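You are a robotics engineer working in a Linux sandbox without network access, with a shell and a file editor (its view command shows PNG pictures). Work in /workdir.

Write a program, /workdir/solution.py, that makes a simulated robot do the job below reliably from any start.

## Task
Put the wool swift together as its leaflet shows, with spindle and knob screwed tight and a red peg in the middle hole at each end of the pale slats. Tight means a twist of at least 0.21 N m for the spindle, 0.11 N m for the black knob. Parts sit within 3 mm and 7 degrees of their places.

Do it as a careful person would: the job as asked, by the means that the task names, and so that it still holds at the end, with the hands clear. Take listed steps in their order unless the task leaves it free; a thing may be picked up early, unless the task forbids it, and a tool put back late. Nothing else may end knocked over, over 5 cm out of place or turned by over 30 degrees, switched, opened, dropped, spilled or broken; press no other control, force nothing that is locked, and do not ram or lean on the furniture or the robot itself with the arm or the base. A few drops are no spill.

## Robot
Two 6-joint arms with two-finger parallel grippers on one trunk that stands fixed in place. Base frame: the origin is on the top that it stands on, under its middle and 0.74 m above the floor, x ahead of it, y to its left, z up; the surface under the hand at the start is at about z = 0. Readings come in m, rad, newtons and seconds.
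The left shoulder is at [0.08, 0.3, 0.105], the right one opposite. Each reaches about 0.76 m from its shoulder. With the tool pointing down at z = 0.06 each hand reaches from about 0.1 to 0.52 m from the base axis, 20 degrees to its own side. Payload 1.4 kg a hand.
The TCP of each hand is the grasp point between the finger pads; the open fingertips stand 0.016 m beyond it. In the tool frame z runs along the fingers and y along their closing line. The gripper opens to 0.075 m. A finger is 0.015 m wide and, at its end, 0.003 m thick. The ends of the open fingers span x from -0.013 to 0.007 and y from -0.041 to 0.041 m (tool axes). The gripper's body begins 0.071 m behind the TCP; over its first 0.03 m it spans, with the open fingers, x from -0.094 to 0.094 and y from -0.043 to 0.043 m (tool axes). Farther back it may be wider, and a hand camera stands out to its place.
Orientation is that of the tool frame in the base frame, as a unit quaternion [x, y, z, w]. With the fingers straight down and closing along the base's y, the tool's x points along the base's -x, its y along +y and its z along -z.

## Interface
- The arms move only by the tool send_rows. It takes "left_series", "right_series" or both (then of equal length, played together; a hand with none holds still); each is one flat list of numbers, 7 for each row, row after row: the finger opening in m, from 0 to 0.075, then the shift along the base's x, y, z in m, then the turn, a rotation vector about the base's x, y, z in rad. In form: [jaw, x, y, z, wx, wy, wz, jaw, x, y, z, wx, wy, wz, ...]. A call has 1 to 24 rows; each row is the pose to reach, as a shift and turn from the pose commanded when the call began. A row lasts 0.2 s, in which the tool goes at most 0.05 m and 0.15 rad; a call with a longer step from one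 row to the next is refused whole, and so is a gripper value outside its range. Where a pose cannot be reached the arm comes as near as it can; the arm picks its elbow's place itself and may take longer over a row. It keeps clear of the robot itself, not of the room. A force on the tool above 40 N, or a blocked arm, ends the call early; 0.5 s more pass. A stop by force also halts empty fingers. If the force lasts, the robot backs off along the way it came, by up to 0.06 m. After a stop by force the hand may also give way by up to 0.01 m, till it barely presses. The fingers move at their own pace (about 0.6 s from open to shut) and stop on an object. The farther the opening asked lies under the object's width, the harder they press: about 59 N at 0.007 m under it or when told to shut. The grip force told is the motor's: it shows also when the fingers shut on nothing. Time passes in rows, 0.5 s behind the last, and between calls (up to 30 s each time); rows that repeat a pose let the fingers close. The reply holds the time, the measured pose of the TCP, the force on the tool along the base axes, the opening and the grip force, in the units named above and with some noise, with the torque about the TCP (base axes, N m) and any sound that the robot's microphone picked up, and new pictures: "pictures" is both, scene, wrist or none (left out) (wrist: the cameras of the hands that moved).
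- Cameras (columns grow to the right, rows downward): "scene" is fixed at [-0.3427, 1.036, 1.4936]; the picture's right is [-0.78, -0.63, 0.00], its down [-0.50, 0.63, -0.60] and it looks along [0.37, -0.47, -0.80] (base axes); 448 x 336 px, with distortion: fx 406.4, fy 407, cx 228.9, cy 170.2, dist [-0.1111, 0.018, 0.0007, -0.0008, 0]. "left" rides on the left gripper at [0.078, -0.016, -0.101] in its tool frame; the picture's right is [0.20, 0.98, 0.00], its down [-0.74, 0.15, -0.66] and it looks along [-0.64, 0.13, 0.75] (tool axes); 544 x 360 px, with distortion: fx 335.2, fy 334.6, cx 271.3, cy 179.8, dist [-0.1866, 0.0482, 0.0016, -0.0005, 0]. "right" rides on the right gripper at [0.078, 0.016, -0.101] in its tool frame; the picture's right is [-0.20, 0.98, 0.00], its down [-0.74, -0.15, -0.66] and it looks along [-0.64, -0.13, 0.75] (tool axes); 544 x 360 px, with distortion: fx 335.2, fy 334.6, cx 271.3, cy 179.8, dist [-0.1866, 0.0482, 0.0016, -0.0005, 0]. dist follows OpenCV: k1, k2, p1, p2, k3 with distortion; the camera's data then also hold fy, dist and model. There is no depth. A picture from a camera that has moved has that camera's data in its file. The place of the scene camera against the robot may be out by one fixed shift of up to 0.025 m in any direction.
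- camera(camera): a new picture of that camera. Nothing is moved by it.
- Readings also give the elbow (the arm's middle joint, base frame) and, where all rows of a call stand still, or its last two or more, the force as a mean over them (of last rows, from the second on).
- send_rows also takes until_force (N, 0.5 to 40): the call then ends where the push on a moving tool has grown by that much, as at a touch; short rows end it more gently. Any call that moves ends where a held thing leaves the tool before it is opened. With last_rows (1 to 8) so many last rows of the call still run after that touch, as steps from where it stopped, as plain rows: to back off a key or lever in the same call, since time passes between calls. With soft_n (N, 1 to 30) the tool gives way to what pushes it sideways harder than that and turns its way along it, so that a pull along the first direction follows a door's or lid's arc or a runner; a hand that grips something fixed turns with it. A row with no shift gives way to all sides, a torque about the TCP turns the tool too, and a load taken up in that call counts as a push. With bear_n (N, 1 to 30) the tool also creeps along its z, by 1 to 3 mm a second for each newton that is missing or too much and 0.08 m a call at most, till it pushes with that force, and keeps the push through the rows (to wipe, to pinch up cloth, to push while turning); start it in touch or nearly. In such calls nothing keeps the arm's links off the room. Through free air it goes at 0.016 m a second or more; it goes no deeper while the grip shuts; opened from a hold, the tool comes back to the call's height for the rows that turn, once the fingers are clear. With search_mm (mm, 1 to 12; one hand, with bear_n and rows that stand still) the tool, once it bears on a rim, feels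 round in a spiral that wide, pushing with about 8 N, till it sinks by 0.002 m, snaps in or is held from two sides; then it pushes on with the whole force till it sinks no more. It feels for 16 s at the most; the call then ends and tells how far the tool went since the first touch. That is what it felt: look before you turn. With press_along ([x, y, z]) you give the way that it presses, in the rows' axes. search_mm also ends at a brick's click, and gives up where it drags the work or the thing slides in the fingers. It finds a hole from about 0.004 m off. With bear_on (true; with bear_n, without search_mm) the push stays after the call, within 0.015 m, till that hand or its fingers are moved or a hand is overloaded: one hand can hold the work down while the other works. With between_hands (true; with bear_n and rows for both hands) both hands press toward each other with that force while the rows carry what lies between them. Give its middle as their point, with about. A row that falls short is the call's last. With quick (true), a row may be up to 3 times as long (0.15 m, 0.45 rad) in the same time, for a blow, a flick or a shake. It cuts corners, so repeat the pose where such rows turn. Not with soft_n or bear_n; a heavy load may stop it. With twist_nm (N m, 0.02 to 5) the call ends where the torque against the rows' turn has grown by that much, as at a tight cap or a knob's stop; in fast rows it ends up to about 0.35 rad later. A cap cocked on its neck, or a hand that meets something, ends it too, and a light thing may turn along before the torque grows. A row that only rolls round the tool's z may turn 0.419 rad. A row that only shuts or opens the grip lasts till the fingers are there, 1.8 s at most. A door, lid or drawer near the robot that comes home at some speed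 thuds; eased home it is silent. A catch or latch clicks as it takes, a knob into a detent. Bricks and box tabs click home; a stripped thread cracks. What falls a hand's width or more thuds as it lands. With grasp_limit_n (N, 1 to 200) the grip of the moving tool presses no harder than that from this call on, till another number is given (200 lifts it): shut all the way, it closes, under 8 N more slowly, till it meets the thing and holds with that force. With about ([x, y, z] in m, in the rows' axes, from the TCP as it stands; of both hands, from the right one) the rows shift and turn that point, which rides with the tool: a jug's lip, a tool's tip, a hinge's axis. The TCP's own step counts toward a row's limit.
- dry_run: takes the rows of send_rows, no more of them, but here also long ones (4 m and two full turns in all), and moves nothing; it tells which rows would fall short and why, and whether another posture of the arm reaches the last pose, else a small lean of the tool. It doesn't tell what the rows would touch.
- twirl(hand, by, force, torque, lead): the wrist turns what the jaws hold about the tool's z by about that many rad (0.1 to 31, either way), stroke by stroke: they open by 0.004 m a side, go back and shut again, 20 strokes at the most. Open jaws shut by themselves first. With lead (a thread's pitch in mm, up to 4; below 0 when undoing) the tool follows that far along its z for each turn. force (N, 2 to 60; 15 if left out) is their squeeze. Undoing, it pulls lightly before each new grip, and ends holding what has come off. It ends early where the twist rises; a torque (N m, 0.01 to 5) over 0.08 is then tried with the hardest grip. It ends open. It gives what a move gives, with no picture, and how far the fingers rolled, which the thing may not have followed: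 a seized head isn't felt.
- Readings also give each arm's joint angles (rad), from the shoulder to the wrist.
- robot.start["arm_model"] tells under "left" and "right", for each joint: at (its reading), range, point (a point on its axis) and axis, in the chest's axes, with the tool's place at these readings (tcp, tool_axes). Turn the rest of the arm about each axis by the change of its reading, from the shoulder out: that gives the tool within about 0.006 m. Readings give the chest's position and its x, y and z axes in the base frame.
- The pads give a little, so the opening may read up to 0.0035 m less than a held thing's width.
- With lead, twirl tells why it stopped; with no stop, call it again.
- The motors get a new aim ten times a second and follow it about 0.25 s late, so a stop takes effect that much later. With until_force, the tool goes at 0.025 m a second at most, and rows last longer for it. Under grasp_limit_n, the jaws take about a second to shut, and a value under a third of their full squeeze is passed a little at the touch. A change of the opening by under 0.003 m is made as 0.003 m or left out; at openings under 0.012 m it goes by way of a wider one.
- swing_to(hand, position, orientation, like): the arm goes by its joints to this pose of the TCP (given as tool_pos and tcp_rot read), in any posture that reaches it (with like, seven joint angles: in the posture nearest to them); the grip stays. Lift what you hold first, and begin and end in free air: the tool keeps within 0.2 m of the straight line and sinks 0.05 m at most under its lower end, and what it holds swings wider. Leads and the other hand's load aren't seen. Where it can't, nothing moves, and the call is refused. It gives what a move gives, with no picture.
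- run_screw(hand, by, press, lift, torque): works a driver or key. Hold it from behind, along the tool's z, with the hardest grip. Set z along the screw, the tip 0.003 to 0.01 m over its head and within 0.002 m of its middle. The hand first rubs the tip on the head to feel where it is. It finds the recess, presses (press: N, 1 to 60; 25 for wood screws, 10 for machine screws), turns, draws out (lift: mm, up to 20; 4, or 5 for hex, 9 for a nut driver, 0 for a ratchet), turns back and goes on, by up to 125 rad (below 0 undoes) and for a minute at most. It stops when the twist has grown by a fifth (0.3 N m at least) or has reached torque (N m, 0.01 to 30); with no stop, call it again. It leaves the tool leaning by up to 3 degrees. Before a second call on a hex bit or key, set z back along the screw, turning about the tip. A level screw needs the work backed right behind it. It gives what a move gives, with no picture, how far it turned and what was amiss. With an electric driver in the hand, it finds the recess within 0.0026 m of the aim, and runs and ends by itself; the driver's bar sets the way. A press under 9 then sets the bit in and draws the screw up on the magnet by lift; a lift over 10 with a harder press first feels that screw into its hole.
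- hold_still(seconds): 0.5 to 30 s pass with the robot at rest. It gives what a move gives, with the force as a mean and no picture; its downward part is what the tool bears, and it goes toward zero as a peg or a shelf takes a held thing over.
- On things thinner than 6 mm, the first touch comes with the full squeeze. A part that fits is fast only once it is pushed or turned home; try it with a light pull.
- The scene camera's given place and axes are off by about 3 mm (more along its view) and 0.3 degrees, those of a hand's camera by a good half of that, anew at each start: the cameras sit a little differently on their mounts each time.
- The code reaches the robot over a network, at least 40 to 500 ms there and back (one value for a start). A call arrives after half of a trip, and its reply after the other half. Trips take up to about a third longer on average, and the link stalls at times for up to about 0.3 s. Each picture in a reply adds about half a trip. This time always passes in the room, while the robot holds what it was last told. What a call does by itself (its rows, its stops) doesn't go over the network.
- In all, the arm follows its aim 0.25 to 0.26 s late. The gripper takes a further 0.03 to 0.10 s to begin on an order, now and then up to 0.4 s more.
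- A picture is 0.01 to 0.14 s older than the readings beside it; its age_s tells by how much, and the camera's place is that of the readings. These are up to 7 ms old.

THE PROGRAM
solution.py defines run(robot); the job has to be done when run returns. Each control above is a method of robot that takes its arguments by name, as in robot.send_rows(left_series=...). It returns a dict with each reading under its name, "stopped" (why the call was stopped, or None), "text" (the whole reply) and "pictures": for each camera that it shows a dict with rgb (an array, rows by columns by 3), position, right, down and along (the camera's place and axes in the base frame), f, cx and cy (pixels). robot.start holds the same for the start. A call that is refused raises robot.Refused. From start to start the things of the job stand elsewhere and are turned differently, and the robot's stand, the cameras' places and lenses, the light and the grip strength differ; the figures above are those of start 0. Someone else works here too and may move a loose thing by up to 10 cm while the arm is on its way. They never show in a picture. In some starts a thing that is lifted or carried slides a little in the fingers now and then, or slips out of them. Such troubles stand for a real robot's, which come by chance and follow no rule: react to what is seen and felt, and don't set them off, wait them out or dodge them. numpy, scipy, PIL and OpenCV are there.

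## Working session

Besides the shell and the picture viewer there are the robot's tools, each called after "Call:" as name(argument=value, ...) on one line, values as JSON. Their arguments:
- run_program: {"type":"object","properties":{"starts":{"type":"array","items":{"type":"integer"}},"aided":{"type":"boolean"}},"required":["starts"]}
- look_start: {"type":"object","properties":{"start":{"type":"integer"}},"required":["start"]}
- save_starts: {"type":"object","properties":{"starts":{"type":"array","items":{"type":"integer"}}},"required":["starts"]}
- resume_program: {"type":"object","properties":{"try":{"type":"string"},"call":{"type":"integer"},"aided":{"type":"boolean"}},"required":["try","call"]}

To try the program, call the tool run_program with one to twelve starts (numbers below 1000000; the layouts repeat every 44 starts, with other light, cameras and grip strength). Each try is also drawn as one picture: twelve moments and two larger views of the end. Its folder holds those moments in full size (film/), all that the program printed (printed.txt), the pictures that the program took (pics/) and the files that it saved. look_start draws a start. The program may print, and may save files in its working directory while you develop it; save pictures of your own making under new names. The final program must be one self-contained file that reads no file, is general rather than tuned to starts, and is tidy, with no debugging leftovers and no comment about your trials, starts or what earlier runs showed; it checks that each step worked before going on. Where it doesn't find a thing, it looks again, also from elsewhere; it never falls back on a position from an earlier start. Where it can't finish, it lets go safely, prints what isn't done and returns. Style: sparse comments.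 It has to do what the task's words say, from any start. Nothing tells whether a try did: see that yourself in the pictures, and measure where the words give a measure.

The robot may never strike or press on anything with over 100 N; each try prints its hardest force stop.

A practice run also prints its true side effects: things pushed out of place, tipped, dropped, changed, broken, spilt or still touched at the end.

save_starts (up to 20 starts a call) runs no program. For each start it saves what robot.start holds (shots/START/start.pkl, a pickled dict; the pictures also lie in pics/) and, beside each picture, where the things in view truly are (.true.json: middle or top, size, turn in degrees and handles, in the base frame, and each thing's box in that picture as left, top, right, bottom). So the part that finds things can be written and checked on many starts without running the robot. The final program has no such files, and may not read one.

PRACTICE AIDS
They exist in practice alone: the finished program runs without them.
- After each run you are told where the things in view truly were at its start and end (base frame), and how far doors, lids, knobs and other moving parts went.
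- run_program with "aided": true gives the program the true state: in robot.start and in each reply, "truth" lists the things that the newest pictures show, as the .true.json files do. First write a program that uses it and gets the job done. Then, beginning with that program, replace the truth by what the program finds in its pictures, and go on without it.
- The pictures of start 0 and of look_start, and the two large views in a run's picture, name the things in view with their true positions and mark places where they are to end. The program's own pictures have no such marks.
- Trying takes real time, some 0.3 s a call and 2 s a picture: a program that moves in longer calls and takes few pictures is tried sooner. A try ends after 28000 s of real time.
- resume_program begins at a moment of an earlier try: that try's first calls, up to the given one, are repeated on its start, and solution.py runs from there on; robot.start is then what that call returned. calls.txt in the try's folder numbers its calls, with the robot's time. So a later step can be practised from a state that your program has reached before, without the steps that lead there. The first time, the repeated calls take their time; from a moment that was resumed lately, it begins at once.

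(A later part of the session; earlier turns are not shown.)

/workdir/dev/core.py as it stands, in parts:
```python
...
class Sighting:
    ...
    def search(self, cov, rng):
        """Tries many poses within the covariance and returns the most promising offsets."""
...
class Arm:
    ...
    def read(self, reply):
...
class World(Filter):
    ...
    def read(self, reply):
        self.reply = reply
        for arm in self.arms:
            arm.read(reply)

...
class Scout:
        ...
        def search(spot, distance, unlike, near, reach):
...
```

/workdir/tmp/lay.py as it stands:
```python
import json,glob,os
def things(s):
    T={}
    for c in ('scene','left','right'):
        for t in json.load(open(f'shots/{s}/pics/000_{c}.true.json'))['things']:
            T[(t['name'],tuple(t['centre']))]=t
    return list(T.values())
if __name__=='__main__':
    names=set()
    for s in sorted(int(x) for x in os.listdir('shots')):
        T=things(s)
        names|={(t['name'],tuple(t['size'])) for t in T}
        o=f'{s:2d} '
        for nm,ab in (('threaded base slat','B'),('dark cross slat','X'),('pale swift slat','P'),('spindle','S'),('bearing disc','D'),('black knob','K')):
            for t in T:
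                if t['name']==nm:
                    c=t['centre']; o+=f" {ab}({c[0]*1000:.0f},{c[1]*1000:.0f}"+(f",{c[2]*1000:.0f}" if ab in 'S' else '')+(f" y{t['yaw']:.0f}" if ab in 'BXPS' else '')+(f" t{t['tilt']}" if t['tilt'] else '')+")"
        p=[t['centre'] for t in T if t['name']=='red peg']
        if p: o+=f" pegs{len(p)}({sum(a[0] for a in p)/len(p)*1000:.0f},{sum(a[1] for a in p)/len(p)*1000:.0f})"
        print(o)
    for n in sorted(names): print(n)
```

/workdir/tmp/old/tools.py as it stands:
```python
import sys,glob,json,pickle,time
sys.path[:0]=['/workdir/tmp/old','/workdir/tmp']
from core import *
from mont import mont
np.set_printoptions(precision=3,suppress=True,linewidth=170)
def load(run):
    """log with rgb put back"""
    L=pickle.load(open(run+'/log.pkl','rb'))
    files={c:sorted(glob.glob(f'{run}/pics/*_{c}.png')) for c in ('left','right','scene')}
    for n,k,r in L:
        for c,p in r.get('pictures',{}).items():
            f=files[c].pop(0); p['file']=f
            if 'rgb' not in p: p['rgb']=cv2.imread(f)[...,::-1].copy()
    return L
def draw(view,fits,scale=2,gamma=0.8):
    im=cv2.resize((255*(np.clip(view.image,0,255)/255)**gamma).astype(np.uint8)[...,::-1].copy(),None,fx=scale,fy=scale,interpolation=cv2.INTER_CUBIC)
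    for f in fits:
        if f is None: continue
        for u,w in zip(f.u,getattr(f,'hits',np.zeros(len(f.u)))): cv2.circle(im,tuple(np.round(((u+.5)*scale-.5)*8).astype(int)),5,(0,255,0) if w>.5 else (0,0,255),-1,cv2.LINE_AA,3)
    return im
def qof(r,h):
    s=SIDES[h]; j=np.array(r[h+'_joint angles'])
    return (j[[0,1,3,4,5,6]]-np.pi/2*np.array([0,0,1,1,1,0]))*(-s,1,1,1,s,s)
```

View /workdir/tmp/a.png

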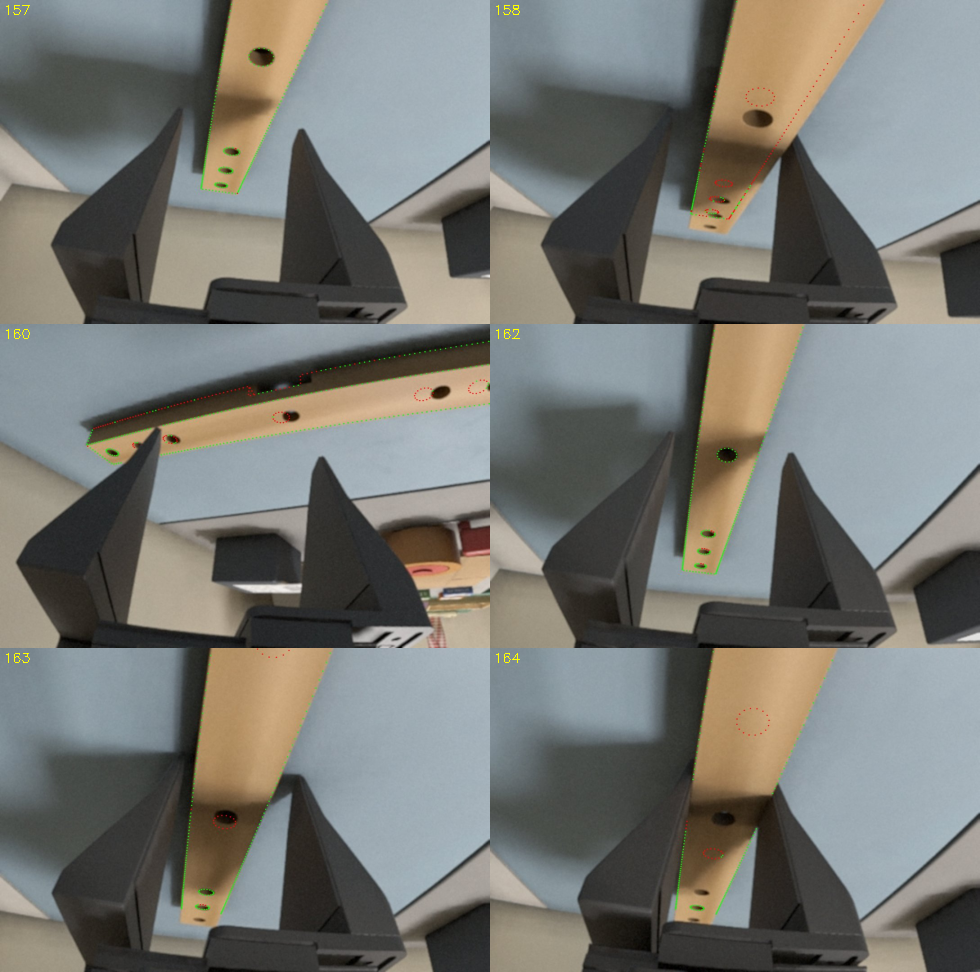

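```bash
cd /workdir; ./dbg 031_start113 "DONE survey" 150 "DONE lower" | grep -v "align\|sink\|wiggle\|tighten\|turned\|stroke\|seen\|settle" | head -90; cat src/06_find.py | sed -n 1,172p
```

```text
27 DONE survey
27 bas[314,212,0] cro[348,398,0] low[285,442,0] upp[462,571,0] spi[353,-111,19] kno[177,-194,0] dis[372,-51,0] dis[161,-62,0] peg[439,-192,10] peg[440
27 site [235. 62.5] 30.0
27 fetch base slat 0.5979 inf
27 hold left [33. 0. 18.5] 0.0 0.054
31 v88 l !Mlow:155,0.77,0.9,22
31 flip base slat [0.9 0.76]
33 v89 l bas:167,0.73,0.7,2
35 grip 0.0336 0.034
37 v90 l Mlow:129,0.91,0.8,3 cro:79,0.86,0.4,44
44 DONE base slat
44 bas[234,63,0] cro[349,397,0] low[292,467,0] upp[462,571,0] spi[354,-111,19] kno[178,-194,0] dis[373,-51,0] dis[161,-62,0] peg[440,-192,10] peg[441,
44 fetch cross slat 0.1576 inf
44 hold left [33. 0. 18.5] 0.0 0.054
46 v93 l low:161,0.82,0.8,22 !Mupp:145,0.78,1.0,2
46 flip cross slat [0.93 0.73]
48 v94 l !low:142,0.78,0.8,52 Mcro:138,0.90,0.9,18 !upp:111,0.80,1.0,5
50 grip 0.0336 0.034
52 v95 l !upp:148,0.79,1.0,5
55 v96 l bas:137,0.84,0.6,16 Mcro:98,0.90,0.8,1 !dis:109,0.76,0.7,4
57 watch right 1.8548 [-0.24 0.94 -0.25] 0.3949
59 v97 r bas:254,0.88,0.4,19 !cro:206,0.25,0.2,2 !low:119,0.76,0.3,4 dis:86,0.97,0.8,24 spi:54,0.72,0.6,3
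60 v98 l !Mbas:139,0.79,0.7,7 !dis:109,0.19,0.4,0
69 v99 r !cro:247,0.63,0.2,47 spi:56,0.71,0.6,0
70 v100 l !Mbas:127,0.77,0.7,10 !dis:92,0.85,0.7,79
73 entry [-1.62 -0.89 13.51] [-0.5 2.2 5.1]
79 v101 r !cro:215,0.92,0.3,81 spi:59,0.71,0.6,0
80 v102 l !Mbas:138,0.78,0.6,3 !dis:90,0.73,0.6,47
83 v103 r cro:234,0.90,0.2,41 spi:59,0.70,0.6,0
84 v104 l cro:90,0.91,0.8,27 Mdis:89,0.79,0.7,1
88 v105 r !cro:256,0.93,0.2,55 spi:59,0.72,0.6,0
89 v106 l Mbas:125,0.86,0.7,3 !dis:100,0.94,0.8,82
97 entry [ 0.14 -1.53 8.58] [-1.9 1.1 2.1]
103 v107 r spi:61,0.75,0.5,0
104 v108 l bas:162,0.96,0.7,21
107 watch right 1.6506 [ 0.66 0.64 -0.39] 0.3371
109 v109 r spi:81,0.71,0.7,5
110 v110 l bas:139,0.98,0.7,25
115 v111 r cro:307,0.85,0.6,23 Mbas:225,0.89,0.6,2 spi:81,0.66,0.7,1
116 v112 l dis:92,0.73,0.6,7
122 v113 r Mbas:214,0.94,0.6,2 spi:83,0.75,0.7,1
125 entry [ 0.5 -0.97 9.09] [-3.2 1.5 0.1]
130 v115 r spi:83,0.74,0.7,0
134 placed cross slat [-0.4 0.28 -0.5 ] 0.2673 -89.7929
134 DONE cross slat
134 bas[247,64,0] low[294,468,1] upp[466,573,-1] spi[352,-110,16] kno[177,-194,0] dis[372,-52,0] dis[185,-68,0] peg[438,-194,10] peg[439,-134,11] peg[
134 fetch spindle 2.5194 inf
134 hold right [ 6.01 0. 63.28] -0.85 0.03
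139 v119 r !bas:45,0.80,0.2,3
141 grip 0.0084 0.01
148 watch left 1.4156 [-0.2 -0.83 -0.53] 0.3002
150 v122 l Mblo:114,0.86,0.8,2 !dis:89,0.67,0.4,2
153 v124 l !dis:69,0.60,0.3,0
154 v125 r Mspi:48,0.82,1.0,1
155 entry [ 0.08 -0.06 8.37] [-2.5 -1.3 0.3]
157 v126 l peg:102,0.69,0.6,0
161 v128 r cro:98,0.63,0.9,0
166 v129 l !cro:235,0.65,0.3,7 !bas:110,0.64,0.7,6
174 v130 l !cro:249,0.61,0.3,4
181 v131 l !cro:246,0.57,0.3,1
188 v132 l !cro:231,0.57,0.2,3
195 v133 l !cro:246,0.59,0.3,1
202 v134 l !cro:243,0.55,0.3,1
219 v135 l !cro:233,0.57,0.2,2 Mbas:111,0.90,0.8,5
237 v136 l !cro:244,0.56,0.3,1
254 v137 l !cro:245,0.55,0.2,1
267 watch left 1.0816 [ 0.64 -0.13 -0.75] 0.2423
268 v138 l cro:194,0.71,0.7,7 blo:132,0.94,0.9,25 Mspi:84,0.91,1.0,1
268 placed spindle [ 0.19 0.51 -1.53] 0.6439 84.7214
268 DONE spindle
268 bas[249,60,0] low[295,469,1] upp[466,570,0] kno[176,-194,0] dis[372,-53,0] dis[185,-68,0] peg[435,-192,10] peg[437,-133,10] peg[493,-194,10] peg[4
268 fetch disc 0.2044 inf
268 hold left [-2.38 0. 18.06] 0.2 0.06
270 v139 l blo:133,0.82,0.9,38 !cro:123,0.57,0.7,11 Mdis:97,0.84,0.9,1 !dis:108,0.94,0.9,53
272 v140 l dis:108,0.86,0.9,16 !cro:106,0.66,0.6,4
276 grip 0.0384 0.04
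278 v141 l cro:117,0.69,0.7,3
282 watch right 2.0353 [-0.08 0.96 -0.25] 0.3393
284 v143 r cro:177,0.86,0.1,19
290 entry [ 0.72 -0.32 46.3 ] [-2.1 1.6 1.2]
297 v146 l cro:144,0.65,0.5,1 Mdis:65,0.81,0.9,0
300 v147 l cro:122,0.64,0.6,1
300 placed disc [ 0.52 0.14 -0.12] 0.3358 2.1934
300 DONE disc
300 bas[249,62,0] low[296,469,1] upp[465,568,0] kno[176,-193,0] dis[371,-52,0] peg[436,-194,10] peg[438,-134,10] peg[494,-195,10] peg[495,-135,10] blo
300 fetch lower pale slat 0.3415 inf
300 hold left [30.91 0. 19.29] 0.2 0.054
304 v148 l !Mupp:204,0.83,1.0,24 low:232,0.98,1.0,34
304 flip lower pale slat [0.98 0.91]
306 v149 l !upp:143,0.70,1.0,8
# ---------------------------------------------------------------- finding things anew

CELL = 0.004
ASKEW = spread(4, 4)
TABLE = np.stack(np.broadcast_arrays(np.arange(-0.06, 0.76, CELL)[:, None], np.arange(-0.72, 0.84, CELL), 0), -1)
IN_REACH = np.min([norm(TABLE - foot(side), axis=2) for side in SIDES.values()], 0) < 0.72


def stencil(points, yaw):
    """Weights that answer to a patch of this outline, seen from above, and to its surroundings."""
    corners = (points @ turn(Z * yaw).T)[:, 1::-1] / CELL
    half = np.ceil(abs(corners).max(0)).astype(int) + 4
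    patch = np.zeros(2 * half[::-1] + 1, np.uint8)
    cv2.fillConvexPoly(patch, cv2.convexHull(np.round((corners + half) * 8).astype(np.int32)), 1, shift=3)
    away = cv2.distanceTransform(1 - patch, cv2.DIST_L2, 3)
    border = (away > 1.2) & (away < 4)
    return (patch / patch.sum() - border / border.sum()).astype(np.float32)


def guesses(world, shape, rest, views, height=0.0):
    """Places at some height over the table where the colours suggest this shape, the likeliest first."""
    points = apply(rest, shape.edges[shape.edges[:, 13] > 0, :3])
    points = points[points[:, 2] < 0.05]
    size = np.ptp(points, axis=0)[:2]
    yaws = np.arange(0, np.pi, 0.02 / size.max()) if size.max() > 1.3 * size.min() else [0]
    stencils = [(yaw, stencil(points, yaw)) for yaw in (np.arange(-2, 3) * 0.04 if shape is LEAFLET else yaws)]
    found = []
    for view in views:
        P = apply(inv(view.T), TABLE + Z * (height + points[:, 2].mean() * (shape is not LEAFLET)))
        seen = view.shows(P) & (lookup(view.open, view.pixels(P) / 4) > 0.9) & (IN_REACH | (size.max() > 0.2))
        if not seen.any():
            continue
        crop = tuple(slice(i.min(), i.max() + 1) for i in np.nonzero(seen))
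        P, seen = P[crop], seen[crop]
        tint = lookup(view.colour(shape.colour), view.pixels(P)) * seen
        for body in world.bodies():
            behind = 2 if body.shape.colour == shape.colour else 1
            tint[tint > 0.2] *= ~hidden(body.shape.solids @ inv(body.T) @ view.T, behind * P[tint > 0.2])
        image = ((tint - 0.4) * seen).astype(np.float32)
        scores = np.array([cv2.filter2D(image, -1, weights, borderType=cv2.BORDER_CONSTANT) for _, weights in stencils])
        best = scores.max(0)
        found += [(best[i, j], view, flat(*TABLE[crop][i, j, :2], stencils[scores[:, i, j].argmax()][0]))
                  for i, j in zip(*np.nonzero((best == cv2.dilate(best, np.ones((9, 9)))) & (best > 0.28)))]
    return [guess[1:] for guess in sorted(found, key=lambda guess: -guess[0])]


def propped(world, shape, T):
    """The pose T on the table, raised and tilted so that the shape lies on top of the known things."""
    centres, middle, lifts = apply(T, shape.balls[:, :3]), shape.middle(T), np.arange(0, 0.08, 0.002)
    touching = clearance(centres + lifts[:, None, None] * Z, world.boxes([world.leaflet]), shape.balls[:, 3], 0.01) < 0
    needed = (touching * (lifts[:, None] + 0.002)).max(0) - (centres[:, 2] - shape.balls[:, 3])
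    slopes = np.array(list(itertools.product(np.arange(-25, 26) * 0.025, repeat=2)))
    heights = (needed - slopes @ (centres - middle)[:, :2].T).max(1)
    best = np.argmin(heights + 0.003 * norm(slopes, axis=1))
    return pose(middle + Z * max(heights[best], 0), between(Z, unit(np.r_[-slopes[best], 1]))) @ pose(-middle) @ T


def merit(fit):
    """How much a fit speaks for or against a thing being there."""
    if fit is None:
        return 0
    score = np.sqrt(fit.count) * (fit.support - 0.65 - 0.5 * max(0.8 - fit.tint, 0))
    return score if score > 0 else max(score, -3) * ramp(fit.share, 0.15, 0.6)


def vet(world, shape, options, views, first=None, level=True):
    """Fits the likeliest of some poses in one view and hears the others on it: its merit and pose."""
    def fit(view, T, sd):
        A, relative = adjoint(pose(R=T[:3, :3].T)), inv(view.T) @ T
        B = adjoint(inv(relative))
        cov = A @ np.diag(np.square(sd if level else sd + ASKEW)) @ A.T
        cov += B @ view.doubt @ B.T * (0.2 if view is first else 2)
        return match(view, shape, relative, cov, world.hiders(view), world.rng)

    T, score = options[0], 0
    if first:
        best = max((fit(first, T, np.array([0.006, 0.006, 0.001, 0.01, 0.01, 0.12])) for T in options), key=merit)
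        if merit(best) <= 0:
            return 0, None
        T, score = first.T @ best.T, merit(best)
        if level:
            nearest = min(options, key=lambda option: norm(option - T))
            spot = first.T[:3, 3] + (T - first.T)[:3, 3] * (nearest - first.T)[2, 3] / (T - first.T)[2, 3]
            T = pose(spot, between(T[:3, :3] @ nearest[2, :3], Z) @ T[:3, :3])
    return score + sum(merit(fit(view, T, spread(1.5, 1.5))) for view in views if view is not first), T


def candidates(world, shapes, rest, height, views, near, reach):
    """The well-founded poses of shapes of one outline that lie in one way at about one height."""
    tried, turns = [], 1 if abs(rest[2, 2]) > 0.8 else 2 if shapes[0] is PEG or not len(shapes[0].flanks) else 12
    for view, T in guesses(world, shapes[0], rest, views, height):
        close = [good for spot, good in tried if norm(spot - T[:3, 3]) < 0.03]
        if any(close) or len(close) > 1 or len(tried) > 30 or near is not None and norm(T[:2, 3] - near) > reach:
            continue
        options = [T @ flat(0, 0, 2 * np.pi * k / turns) @ rest for k in range(turns)]
        if height:
            lying, options = shapes[0].middle(options[0]), [propped(world, shapes[0], T) for T in options]
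            if not max(0.004, height - 0.016) < (shapes[0].middle(options[0]) - lying)[2] < height + 0.016:
                continue
        results = [(*vet(world, shape, options, views, view, not height), shape) for shape in shapes]
        tried.append((T[:3, 3], max(score for score, _, _ in results) > 0.8))
        yield from ((score - 0.5 * bool(height), T, shape, bool(height)) for score, T, shape in results if score > 0.8)


def find(world, bodies, views, near=None, reach=9.0, fallen=False):
    """Looks for those of the bodies, all of one outline, whose place is not known; fallen ones may lie anyhow."""
    missing = [body for body in bodies if not body.known]
    if not missing:
        return
    shapes = list(dict.fromkeys(body.shape for body in missing))
    ways = list(itertools.product(shapes[0].rests, (0, 0.015, 0.04, 0.065))) if fallen else [(shapes[0].rests[0], 0)]
    ways += [(perch, 0) for perch in shapes[0].perches]
    found = [entry for rest, height in ways for entry in candidates(world, shapes, rest, height, views, near, reach)]
    found.sort(key=lambda entry: (near is not None and 8 * norm(entry[1][:2, 3] - near)) - entry[0])
    world.verdicts = found  # dev
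    for _, T, shape, askew in found:
        body = next((body for body in missing if body.shape is shape and not body.known), None)
        overlap = -clearance(apply(T, shape.balls[:, :3]), world.boxes(), shape.balls[:, 3], 0).mean()
        if body and (overlap < (0.002 if len(shape.flanks) else 0.001) or shape is LEAFLET):
            body.reset(None, T, ON_TABLE + (askew or shape in (SPINDLE, LEAFLET)) * ASKEW)
            world.tidy(body)


def overturned(world, view, body):
    """The pose of a slat or knob if it looks more like lying the other way up, else None."""
    middle = pose(Z * (body.shape.edges[:, 2].max() / 2))
    poses = [body.T, body.T @ middle @ pose(R=turn(X * np.pi)) @ inv(middle)]
    cov, hiders = np.diag(spread(0.5, 0.5) ** 2), world.hiders(view, body)
    fits = [match(view, body.shape, inv(view.T) @ T, cov, hiders, world.rng) for T in poses]
    upright, inverted = (fit.support if fit else 0 for fit in fits)
    world.flip = upright, inverted  # dev
    return poses[1] if inverted > upright + 0.06 else None


def find_fitted(world, body, places, views):
    """Looks for a body in the likeliest of some places, each given as a parent and a pose on it."""
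    places = [(parent, local) for parent, local in places if parent.known
              and all(norm((other.T - parent.T @ local)[:3, 3]) > 0.003 for other in world.bodies()
                      if other.shape is body.shape)]
    scores = [vet(world, body.shape, [parent.T @ local], views)[0] for parent, local in places]
    if max(scores, default=0) > 0.8:
        body.reset(*places[np.argmax(scores)], spread(0.6, 2))


def refind(world, body, views):
    """Looks close by for a thing that is gone from its place on the table."""
    last, body.known = body.T, False
    find(world, [body], views, last[:2, 3], 0.16)
    found, body.known = body.known, True
    if not len(body.shape.flanks):
        body.local = min(spins(body.shape, body.T), key=lambda T: norm(T - last))
    return found


def respin(world, body, view):
    """Looks for a part that has swivelled in the fingers, or for a slat swung round with all that rides on it."""
    start, firm, results = body.local, world.P.copy(), []
    if body.held:
        body.loosen(SLIDE * 1.5, body.parent.T)
    else:
        body.loosen(np.r_[np.zeros(5), 0.12] + PUSH * (body.parent is None))
    for angle in np.arange(-6, 7) * 0.25:
        body.local = pose(R=turn(Y * angle / 2)) @ start if body.held else start @ flat(0, 0, angle)
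        score = merit(world.fit(view, body))
        if score > 0.8:
            score += sum(merit(world.fit(view, rider)) for rider in world.bodies() if rider.parent is body)
            results.append((score - abs(angle), body.local))
    body.local = max(results, key=lambda result: result[0], default=(0, start))[1]
    if not results:
        world.P = firm
    return bool(results)
```

```bash
cd /workdir; ./dbg 031_start113 "v1 " 200 "DONE survey" | grep -v "v[0-9]* [lr]$" | head -90; ls runs/031_start113/pics | head -20
```

```text
21 v2 l !blo:260,0.77,0.8,2 !peg:88,0.36,0.0,5 !peg:75,0.23,0.0,22 Mpeg:92,0.92,1.0,3
21 v6 l !blo:80,0.26,0.0,1
21 v14 l !blo:259,0.44,0.6,6 !peg:103,0.18,0.0,0 !peg:78,0.37,0.0,3
21 v18 l !blo:81,0.27,0.0,0
21 v26 r bas:339,0.83,0.7,25 Mcro:91,0.99,0.7,9
21 v27 l !blo:258,0.46,0.6,6 !peg:64,0.50,0.4,58 !peg:100,0.21,0.0,0
21 v28 l Mbas:103,1.00,0.6,4
21 v29 l cro:88,0.72,0.8,1
21 v30 l Mbas:95,0.94,0.8,4
21 v31 l cro:142,0.73,0.7,17
21 v39 l !blo:259,0.44,0.6,6 !peg:101,0.47,0.0,9 !peg:101,0.19,0.0,1
21 v49 l !upp:451,0.72,1.0,1
21 v50 l !blo:259,0.44,0.6,6 !peg:101,0.46,0.0,9 !peg:101,0.19,0.0,1
21 v51 l !upp:54,0.70,1.0,0
21 v61 l upp:451,0.72,1.0,1
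21 v62 l !blo:261,0.45,0.6,10 !peg:65,0.47,0.4,57 !peg:99,0.41,0.0,13
21 v63 l upp:59,0.73,1.0,3
21 v73 l Mbas:305,0.82,0.9,3
21 v75 l upp:451,0.75,1.0,5
21 v77 l !blo:259,0.45,0.6,5 !peg:110,0.21,0.0,0 !peg:100,0.18,0.0,0
21 v78 l cro:88,0.73,0.8,2
21 v81 l Mbas:62,0.92,0.9,2
24 watch right 4.2106 [ 0.56 0.52 -0.65] 0.341
25 v85 r bas:359,0.94,0.3,22 blo:256,0.90,0.9,26 Mlow:137,0.83,0.8,18 Mcro:158,0.98,0.7,11
25 search spindle True [ 352.86 -107.3 16. ] [-1. 0. -0.] [(2.0)]
26 watch right 1.1052 [-0.25 0.61 -0.75] 0.2209
27 v86 r !dis:87,0.75,0.3,0 Mpeg:48,0.92,0.7,1
27 search spindle True [ 352.95 -107.35 16. ] [-1. 0. -0.] [(3.2)]
27 v87 r !dis:87,0.74,0.3,0
27 DONE survey
000_left.json
000_left.png
000_right.json
000_right.png
000_scene.json
000_scene.png
005_left.json
005_left.png
006_right.json
006_right.png
008_left.json
008_left.png
009_right.json
009_right.png
013_left.json
013_left.png
014_right.json
014_right.png
017_left.json
017_left.png
```

```bash
cd /workdir; ./vw 031_start113 3 0.8 73 74 75 76 77 78 79 80 81 82 83 84; grep -n " v7[3-9] \| v8[0-4] " runs/031_start113/dbg.txt | cut -c1-30
```

```text
73: 21    31 v73 l Mbas:305,0.
74: 21    31 v74 l 
75: 21    31 v75 l upp:451,0.7
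76: 21    31 v76 r 
77: 21    31 v77 l !blo:259,0.
78: 21    31 v78 l cro:88,0.73
79: 21    31 v79 r 
80: 21    31 v80 r 
81: 21    31 v81 l Mbas:62,0.9
82: 21    31 v82 r 
83: 21    31 v83 r 
84: 21    31 v84 r 
```

View /workdir/tmp/a.png

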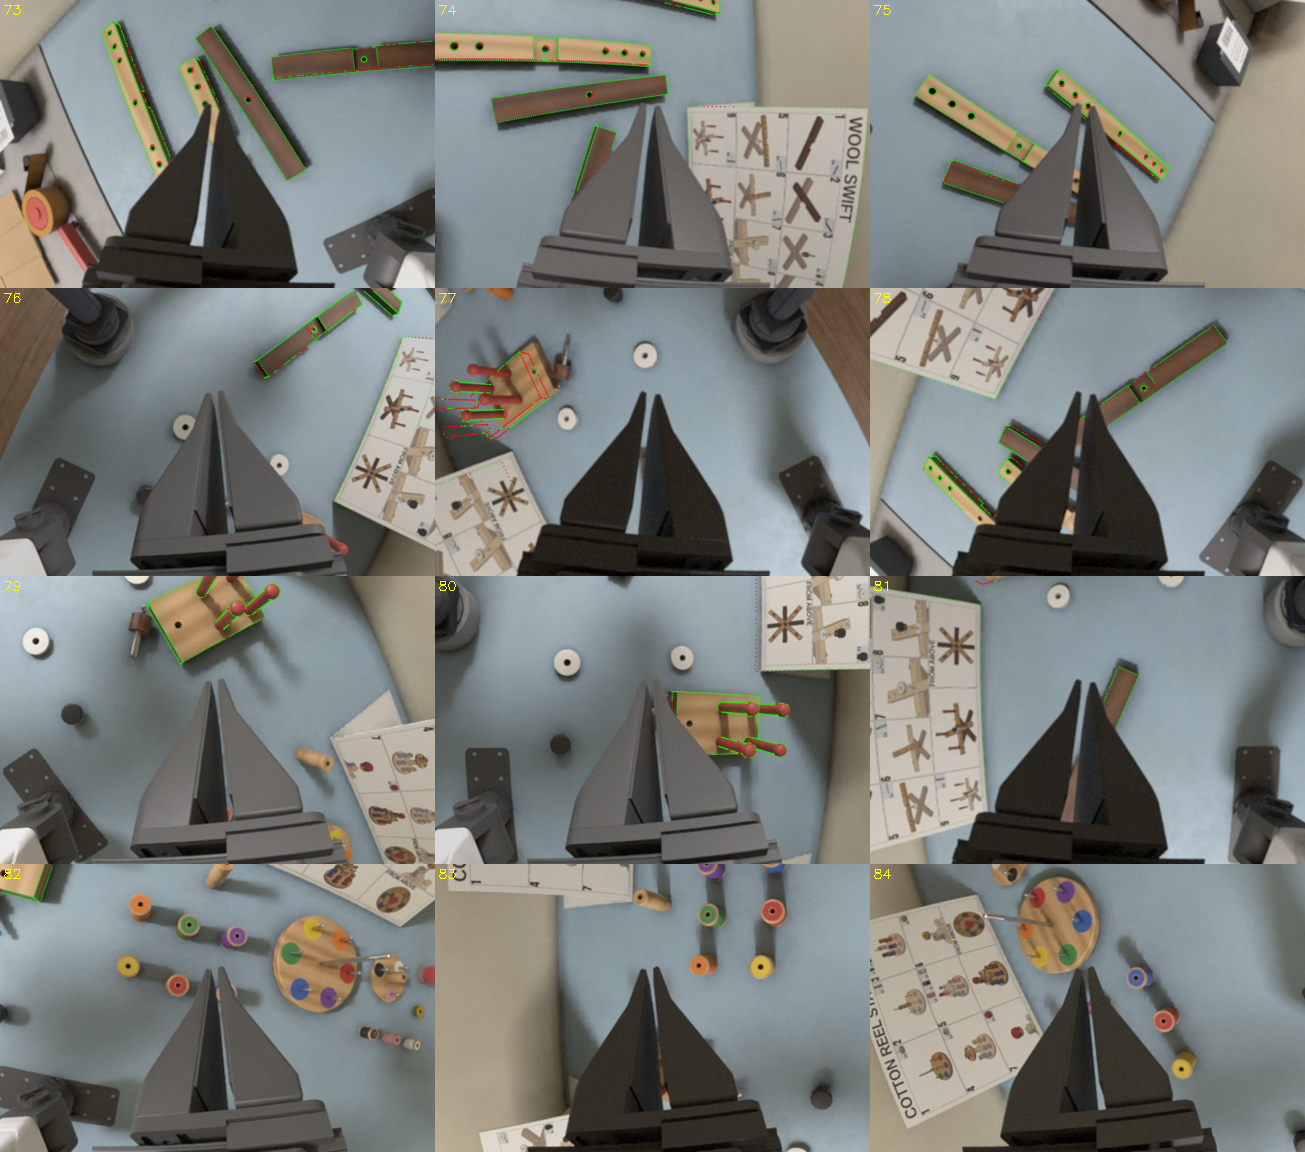

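```bash
cd /workdir; ls dev tmp | tr '\n' ' '; cat dev/tools.py; cat tmp/tw.py; ls runs | tr '\n' ' '; du -sh runs; df -h . | tail -1
```

```text
dev: __pycache__ base0.py core.py final.py full.py g1.py g3.py harness.py tools.py vis0.py x1.py x2.py x3.py x4.py xlib.py  tmp: a.png a1.py a2.py a3.py b.png ba.py blk21.pkl blk32.pkl blk5.pkl blk8.pkl c1.py c2.py c202.png c207.png c211.png cal1.py ck.py cov.py crop.py d1.py d17.py d2.py d47.py d62.py dims.py e1.py e10.py e11.py e12.py e13.py e14.py e15.py e16.py e17.py e18.py e2.py e3.py e4.py e5.py e6.py e7.py e8.py e9.py ed.py errmod.py f1.py f1.txt f2.py f2.txt f3.py fall.py g2.py g4.py g5.py g6.py h1.txt h2.txt held.py k1.py k2.py kin0.py lay.py m1.txt m2.txt mock.py mont.py ms.py o1 o1.txt o2.txt old p1.pkl p1.py p2.pkl pe.py ph.py ph2.py ph3.py ph4.py ph5.py ph6.py poses.pkl prof prof.py prof2.py q1.py q2.py q3.py q4.py q5.py q6.py q7.py q8.py r1.py r2.py reach.py s1.py s2.py s3.py s4.py s5.py s6.py sc.py site0.png site22.png stiff.py sv.py sv2.py sv3.py t1.py t10.py t11.py t12.py t2.py t3.py t4.py t5.py t6.py t7.py t8.py t9.py tw.py unused.py import sys,glob,json,pickle,time
sys.path[:0]=['/workdir/dev','/workdir/tmp']
from core import *
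from mont import mont
np.set_printoptions(precision=3,suppress=True,linewidth=170)
def load(run):
    """log with rgb put back"""
    L=pickle.load(open(run+'/log.pkl','rb'))
    files={c:sorted(glob.glob(f'{run}/pics/*_{c}.png')) for c in ('left','right','scene')}
    for n,k,r in L:
        for c,p in r.get('pictures',{}).items():
            f=files[c].pop(0); p['file']=f
            if 'rgb' not in p: p['rgb']=cv2.imread(f)[...,::-1].copy()
    return L
def draw(view,fits,scale=2,gamma=0.8):
    im=cv2.resize((255*(np.clip(view.image,0,255)/255)**gamma).astype(np.uint8)[...,::-1].copy(),None,fx=scale,fy=scale,interpolation=cv2.INTER_CUBIC)
    for f in fits:
        if f is None: continue
        for u,w in zip(f.u,getattr(f,'hits',np.zeros(len(f.u)))): cv2.circle(im,tuple(np.round(((u+.5)*scale-.5)*8).astype(int)),5,(0,255,0) if w>.5 else (0,0,255),-1,cv2.LINE_AA,3)
    return im
def qof(r,h):
    s=SIDES[h]; j=np.array(r[h+'_joint angles'])
    return (j[[0,1,3,4,5,6]]-np.pi/2*np.array([0,0,1,1,1,0]))*(-s,1,1,1,s,s)
import sys; sys.path.insert(0,'/workdir/dev')
from tools import *
import os; os.chdir('/workdir')
from lay import things
def truth_world(s):
    w=World(pickle.load(open(f'shots/{s}/start.pkl','rb'))); T=things(s); w.trace=[]
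    for a in w.arms: a.q=rest_posture(a); a.shift(0)
    by=lambda n:[t for t in T if t['name']==n]
    F=lambda t,z=0:flat(*t['centre'][:2],t['yaw']*DEG,z); sd=spread(1,1)
    for t in by('threaded base slat'): w.base.reset(None,F(t),sd)
    for t in by('dark cross slat'): w.cross.reset(None,F(t),sd)
    for t in by('pale swift slat'): (w.upper if t['tilt']>90 else w.lower).reset(None,F(t),sd)
    for t,b in zip(by('bearing disc'),w.discs): b.reset(None,F(t),sd)
    for t in by('black knob'): w.knob.reset(None,F(t),sd)
    P=by('red peg'); c=np.mean([t['centre'] for t in P],0); yaw=(P[0]['yaw']-90)*DEG
    w.block.reset(None,flat(c[0],c[1],yaw)@flat(-0.03,0),sd)
    for p,h in zip(w.pegs,BLOCK_PEGS): p.reset(w.block,h,sd)
    for t in by('spindle'):
        if t['tilt']>45: w.spindle.reset(None,F(t)@flat(0,0,np.pi/2)@flat(-0.016,0)@SPINDLE.rests[0],sd)
        else: w.spindle.reset(w.block,BLOCK_SPINDLE,sd)
    L=by('wool swift leaflet')
    x,y=(L[0]['centre'][:2] if L else (0.64,c[1]+0.28))
    w.leaflet.reset(None,flat(x-0.097,y)@LEAFLET.rests[0],sd)
    w.heights=np.zeros(TABLE[::2,::2].shape[:2])
    for t in T:
        if 'reel' in t['name'] or 'column' in t['name']: w.heights[norm(TABLE[::2,::2,:2]-t['centre'][:2],axis=2)<0.022]=t['size'][2]+0.01
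    w.tidy(); return w
def sketch(w,site,size=330):
    im=np.full((size*82//156,size,3),255,np.uint8); k=size/1.56
    px=lambda P:np.round(np.c_[(0.84-P[:,1])*k,(0.76-P[:,0])*k]*8).astype(np.int32)
    def poly(shape,T,col,fill=True):
        for b in shape.boxes:
            if b[6]>0 and abs(T[2,2])>0.9: cv2.circle(im,tuple(px(apply(T,b[None,:3]))[0]),int(b[3]*k*8),col,-1,cv2.LINE_AA,3); continue
            h=cv2.convexHull(px(apply(T,b[:3]+b[3:6]*np.array(list(itertools.product((-1,1),repeat=3))))))
            cv2.fillConvexPoly(im,h,col,cv2.LINE_AA,3) if fill else cv2.polylines(im,[h],True,col,1,cv2.LINE_AA,3)
    C={'dark':(30,60,110),'pale':(120,200,230),'white':(200,200,200),'black':(0,0,0),'red':(0,0,255)}
    poly(STAND,np.eye(4),(150,150,150))
    for p in TABLE[::2,::2][w.heights>0]: cv2.circle(im,tuple(px(p[None])[0]),8,(0,200,0),-1,8,3)
    for b in [w.block]+[b for b in w.bodies() if b is not w.block]: poly(b.shape,b.T,C[b.shape.colour],b is not w.base)
    if site is not None:
        for b,T in laid_out(w,site).items():
            if not len(b.shape.flanks): poly(b.shape,T,(255,0,0) if b.shape.colour=='dark' else (255,0,255),False)
    return im
def report(w,site):
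    poses,order,gone,ghost,o=laid_out(w,site),leaflet_order(w),[],[],[]
    for b,T in poses.items():
        pl=ratings(w,b,T,HOVER+(order[b].depth if b in order else LIFT),gone,ghost)
        H=sorted([h for c in (w.pegs if b.shape is PEG else [b]) if c.known for h in holds(w,b,ratings(w,c,c.T,LIFT,gone,ghost),pl)],key=lambda h:h.cost)
        o.append(b.name[:2]+(f'{H[0].arm.name[0]}{H[0].cost:.1f}' if H else '?' if not b.known else '--' if np.isfinite(min(r[0].min() for r in pl)) else 'XX'))
        ghost,gone=ghost+b.shape.placed(T),gone+[b]*(b.shape is not PEG)
    return ' '.join(o)
if __name__=='__main__':
    ims=[]; S=[int(a) for a in sys.argv[1:]] or [s for s in range(44) if s!=23]
    for s in S:
        w=truth_world(s); t=time.time(); site=choose_site(w); t=time.time()-t
        way=[b.name[:3] for b,v in in_the_way(w,np.array([(*site[:2,3],heading(site))])).items() if v[0]]
        print(s,f'{t:.0f}s n{len(w.trace)} ({site[0,3]*1000:.0f},{site[1,3]*1000:.0f},{heading(site)/DEG:.0f}) {min(c for _,_,c in w.trace):.0f}',report(w,site),way,flush=True)
        ims.append(sketch(w,site))
    cv2.imwrite(f'tmp/site{S[0]}.png',mont(ims,4,labels=[str(s) for s in S]))
002_start1 005_start1 006_start0 007_start1 008_start1 008_start2 009_start1 010_start11 010_start16 010_start20 010_start21 010_start25 010_start27 010_start3 010_start38 010_start40 010_start9 011_start3 012_start3 013_start3 014_start3 015_start3 016_start3 017_start3 018_start3 019_start3 020_start3 021_start3 022_start3 023_start1 023_start21 023_start3 023_start8 024_start3 025_start12 025_start13 025_start22 025_start3 025_start32 025_start43 025_start5 025_start8 026_start3 027_start14 027_start17 027_start18 027_start29 027_start34 027_start38 027_start39 027_start47 027_start52 027_start66 027_start7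 027_start87 028_start10 028_start4 028_start44 028_start46 028_start53 028_start6 028_start61 028_start62 028_start82 028_start83 029_start62 030_start111 030_start15 030_start19 030_start24 030_start26 030_start55 030_start60 030_start64 030_start69 030_start71 031_start104 031_start113 031_start28 031_start30 031_start31 031_start33 031_start35 031_start36 031_start70 031_start99 9.3G	runs
/dev/vda        252G   11G   71G  14% /
```

```bash
cd /workdir; cat tmp/sv3.py tmp/lay.py; ls shots | tr '\n' ' '; sed -n 1,217p src/03_shapes.py | grep -n "BLOCK\|LEAFLET\|PEG" 
```

```text
import sys; sys.path.insert(0,'tmp')
from sv import *
np.set_printoptions(precision=1,suppress=True,linewidth=220)
ims=[]; n=[0]
obs=World.observe
want=[int(a) for a in sys.argv[2:]]
def observe(self,view,*a,**k):
    self.situate(view)
    pri={b:(inv(view.T)@b.T,np.sqrt(np.diag(self.covariance(b,view.arm.camera)))) for b in self.bodies()}
    seen=obs(self,view,*a,**k)
    if n[0] in want:
        for b,f in view.fits.items():
            if f: print(n[0],b.name[:3],untwist(inv(pri[b][0])@f.T)*1000,pri[b][1]*1000,round(f.support,2),round(f.surprise))
        ims.append(draw(view,list(view.fits.values())))
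        print(view.arm.errors[:36]*1000)
    n[0]+=1
    return seen
World.observe=observe
job,log=survey(sys.argv[1])
cv2.imwrite('tmp/a.png',cv2.resize(mont(ims,2),None,fx=.7,fy=.7,interpolation=cv2.INTER_AREA))
import json,glob,os
def things(s):
    T={}
    for c in ('scene','left','right'):
        for t in json.load(open(f'shots/{s}/pics/000_{c}.true.json'))['things']:
            T[(t['name'],tuple(t['centre']))]=t
    return list(T.values())
if __name__=='__main__':
    names=set()
    for s in sorted(int(x) for x in os.listdir('shots')):
        T=things(s)
        names|={(t['name'],tuple(t['size'])) for t in T}
        o=f'{s:2d} '
        for nm,ab in (('threaded base slat','B'),('dark cross slat','X'),('pale swift slat','P'),('spindle','S'),('bearing disc','D'),('black knob','K')):
            for t in T:
                if t['name']==nm:
                    c=t['centre']; o+=f" {ab}({c[0]*1000:.0f},{c[1]*1000:.0f}"+(f",{c[2]*1000:.0f}" if ab in 'S' else '')+(f" y{t['yaw']:.0f}" if ab in 'BXPS' else '')+(f" t{t['tilt']}" if t['tilt'] else '')+")"
        p=[t['centre'] for t in T if t['name']=='red peg']
        if p: o+=f" pegs{len(p)}({sum(a[0] for a in p)/len(p)*1000:.0f},{sum(a[1] for a in p)/len(p)*1000:.0f})"
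        print(o)
    for n in sorted(names): print(n)
0 1 10 11 12 13 14 15 16 17 18 19 2 20 21 22 24 25 26 27 28 29 3 30 31 32 33 34 35 36 37 38 39 4 40 41 42 43 5 6 67 7 8 9 188:PEG = turned("red", [(0, 0), (3.3, 0), (4.9, 2.5), (4.9, 16), (8.4, 16), (8.4, 94.5), (10.8, 99.5), (9.7, 106.3),
190:BLOCK = Shape("pale", [(0, 0, 13, 80, 52, 13, 0)]).prism([(-80, 0), (80, 0), (80, 26), (-80, 26)], 52)
191:BLOCK_PEGS = [flat(x * MM, y * MM, 0, 10 * MM) for x in (1.5, 58.5) for y in (-30, 30)]
192:BLOCK_SPINDLE = flat(-56 * MM, 0, 0, 11 * MM)
193:LEAFLET = Shape("white", [(70, 0, 148.5, 70, 210, 148.5, 0)])
196:    LEAFLET.line(*np.array(ends, float), -X, unit(X + 0.2 * outward), 8)
203:LEAFLET.rests = [pose(R=turn(Y * 26.8 * DEG))]
205:PEG.rests, PEG.tips = [lying(9.6, 62, 0.035)], [lying(18, 62)]
```

```bash
cd /workdir; cat tmp/sv.py; head -c 1500 tmp/sv2.py
```

```text
# replay of the survey on logged runs:  sv.py RUN...
import sys; sys.path.insert(0,'/workdir/dev')
from tools import *
import os
class Replay:
    Refused=Over
    def __init__(s,run):
        L=pickle.load(open(run+'/log.pkl','rb'))[:24]
        files={c:sorted(glob.glob(f'{run}/pics/*_{c}.png')) for c in ('left','right','scene')}
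        for n,k,r in L:
            for c,p in r.get('pictures',{}).items(): p['rgb']=cv2.imread(files[c].pop(0))[...,::-1].copy()
        s.start=L[0][2]; s.L=L[1:22]
    def __getattr__(s,name):
        def call(**k):
            if not s.L: raise Trouble('log over')
            n,_,r=s.L.pop(0); assert n==name,(n,name); return r
        return call
from lay import things
def truth(run):
    s=int(run.split('start')[1])%44
    return things(s if s!=23 else 67)
V=os.environ.get('V')
def survey(run):
    job=Builder(Replay(run)); w=job.world
    job.locate=lambda b:None
    obs=World.observe
    log=[]
    def observe(self,view,*a,**k):
        seen=obs(self,view,*a,**k); log.append(view)
        if V: print(view.arm.name[0],' '.join(f"{'' if b in seen else '!'}{b.name[:3]}:{f.count},{f.support:.2f},{f.surprise:.0f}" for b,f in view.fits.items() if f))
        return seen
    World.observe=observe
    try: job.survey()
    finally: World.observe=obs
    return job,log
if __name__=='__main__':
    for run in sys.argv[1:]:
        t0=time.time(); job,log=survey(run); w=job.world; T=truth(run); out=[]
        for b in w.nodes:
            if isinstance(b,Body) and b.shape and b.shape not in (PEG,LEAFLET):
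                if not b.known: out.append(b.name[:3]+':MISSING'); continue
                p=b.shape.middle(b.T) if b.shape is not SPINDLE else apply(b.T,Z*0.044)
                key={'bas':'threaded','cro':'dark cross','low':'pale','upp':'pale','spi':'spindle','kno':'knob','dis':'disc','blo':'block'}[b.name[:3]]
                d=min([norm(np.array(o['centre'][:2])-p[:2]) for o in T if key in o['name'] and (key!='pale' or (o['tilt']>90)==(b is w.upper))],default=np.nan)
                out.append(f'{b.name[:3]}:{d*1000:.0f}')
        chi=[round(float(norm(a.errors[:36]/np.maximum(a.SPREAD[:36],1e-6))),1) for a in w.arms]
        # residual check: how well everything fits afterwards
        last=w.reply; bad=tot=0
        for view in dict.fromkeys(log):
            w.recall(*view.moment); w.situate(view)
            for b in w.bodies():
                if b.shape is not LEAFLET and view.shows(apply(inv(view.T)@b.T,b.shape.balls[:,:3])).any():
                    f=w.fit(view,b)
                    if f and f.count>60: tot+=1; bad+=f.support<0.7
        print(run[5:],' '.join(out),'chi',chi,f'bad {bad}/{tot}',f'{time.time()-t0:.0f}s',flush=True)
import sys; sys.path.insert(0,'tmp')
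from sv import *
np.set_printoptions(precision=0,suppress=True,linewidth=220,formatter={'float':lambda x:f'{x:4.0f}'})
g=World.gauge
def gauge(s,view):
    b=view.arm.camera.local; g(s,view); print('gauge',view.arm.name,untwist(inv(b)@view.arm.camera.local)*1e4)
World.gauge=gauge
job,log=survey(sys.argv[1]); w=job.world
for a in w.arms: print(a.errors*1000)
for b in w.bodies(): print(b.name[:3],b.T[:3,3]*1000,end=' ')
print()
for o in truth(sys.argv[1]): print(o['name'][:8],np.array(o['centre'])*1000,end=' ')
ims=[]
for view in log[:12:2][1:5]:
    w.recall(*view.moment); w.situate(view)
    fits=[w.fit(view,b) for b in w.bodies()]
    ims.append(cv2.resize(draw(view,fits),None,fx=.5,fy=.5,interpolation=cv2.INTER_AREA))
cv2.imwrite('tmp/a.png',mont(ims,2))
```

```bash
cd /workdir; export OMP_NUM_THREADS=1; ls -d runs/02[578]_* runs/03[01]_* > tmp/all.txt; wc -l tmp/all.txt; cat > tmp/par <<'EOF'
#!/bin/bash
# par OUT script  (args from stdin)
cd /workdir; export OMP_NUM_THREADS=1
xargs -P 2 -n 5 python3 $2 > $1 2>&1
sort $1 -o $1
EOF
chmod +x tmp/par; time tmp/par tmp/sv_base.txt tmp/sv.py < tmp/all.txt; cat tmp/sv_base.txt | cut -c1-150
```

```text
50 tmp/all.txt
Still running in the background as job /tmp/bash_jobs.1000/bd1de28c95c3 (pid 13096).
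```

```bash
cd /workdir; cat > tmp/st.py <<'EOF'
import re,glob,collections
for run in open('tmp/all.txt').read().split():
    out=[]; big=0; n=0; started=False
    for l in open(run+'/dbg.txt'):
        if 'DONE survey' in l: started=True
        if not started: continue
        n+=bool(re.search(r' v\d+ [lr]',l))
        for m in re.finditer(r'(!?)(M?)([a-z]{3}):(\d+),([\d.]+),([\d.]+),(\d+)',l):
            c,s,t,u=int(m[4]),float(m[5]),float(m[6]),int(m[7])
            if c>80 and s>=0.88 and u>=50 and m[1]: out.append(f"{m[3]}{u}@{l.split()[0]}")
            big+=c>60 and s>0.8 and u>25
    print(run[5:],n,big,' '.join(out[:9]),len(out) if len(out)>9 else '')
EOF
python3 tmp/st.py
```

```text
025_start12 148 1  
025_start13 167 1  
025_start22 181 24  
025_start3 218 1  
025_start32 322 8  
025_start43 23 1  
025_start5 245 1  
025_start8 120 0  
027_start14 189 0  
027_start17 69 1  
027_start18 420 8  
027_start29 135 0  
027_start34 137 0  
027_start38 0 0  
027_start39 412 0  
027_start47 196 2  
027_start52 155 1  
027_start66 150 0  
027_start7 144 2  
027_start87 190 1  
028_start10 145 1  
028_start4 137 0  
028_start44 135 0  
028_start46 133 0  
028_start53 179 1  
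028_start6 130 0  
028_start61 144 1  
028_start62 664 0  
028_start82 173 1  
028_start83 132 0  
030_start111 138 0  
030_start15 144 3  
030_start19 157 0  
030_start24 131 0  
030_start26 51 1  
030_start55 37 0  
030_start60 69 1  
030_start64 138 0  
030_start69 271 10 blo51@932 
030_start71 125 0  
031_start104 130 1  
031_start113 91 17 cro81@79 cro55@88 dis82@89 dis53@270 upp68@336 upp50@345 upp53@347 
031_start28 138 0  
031_start30 243 1  
031_start31 153 0  
031_start33 139 0  
031_start35 137 0  
031_start36 164 2  
031_start70 149 1  
031_start99 137 0  
```

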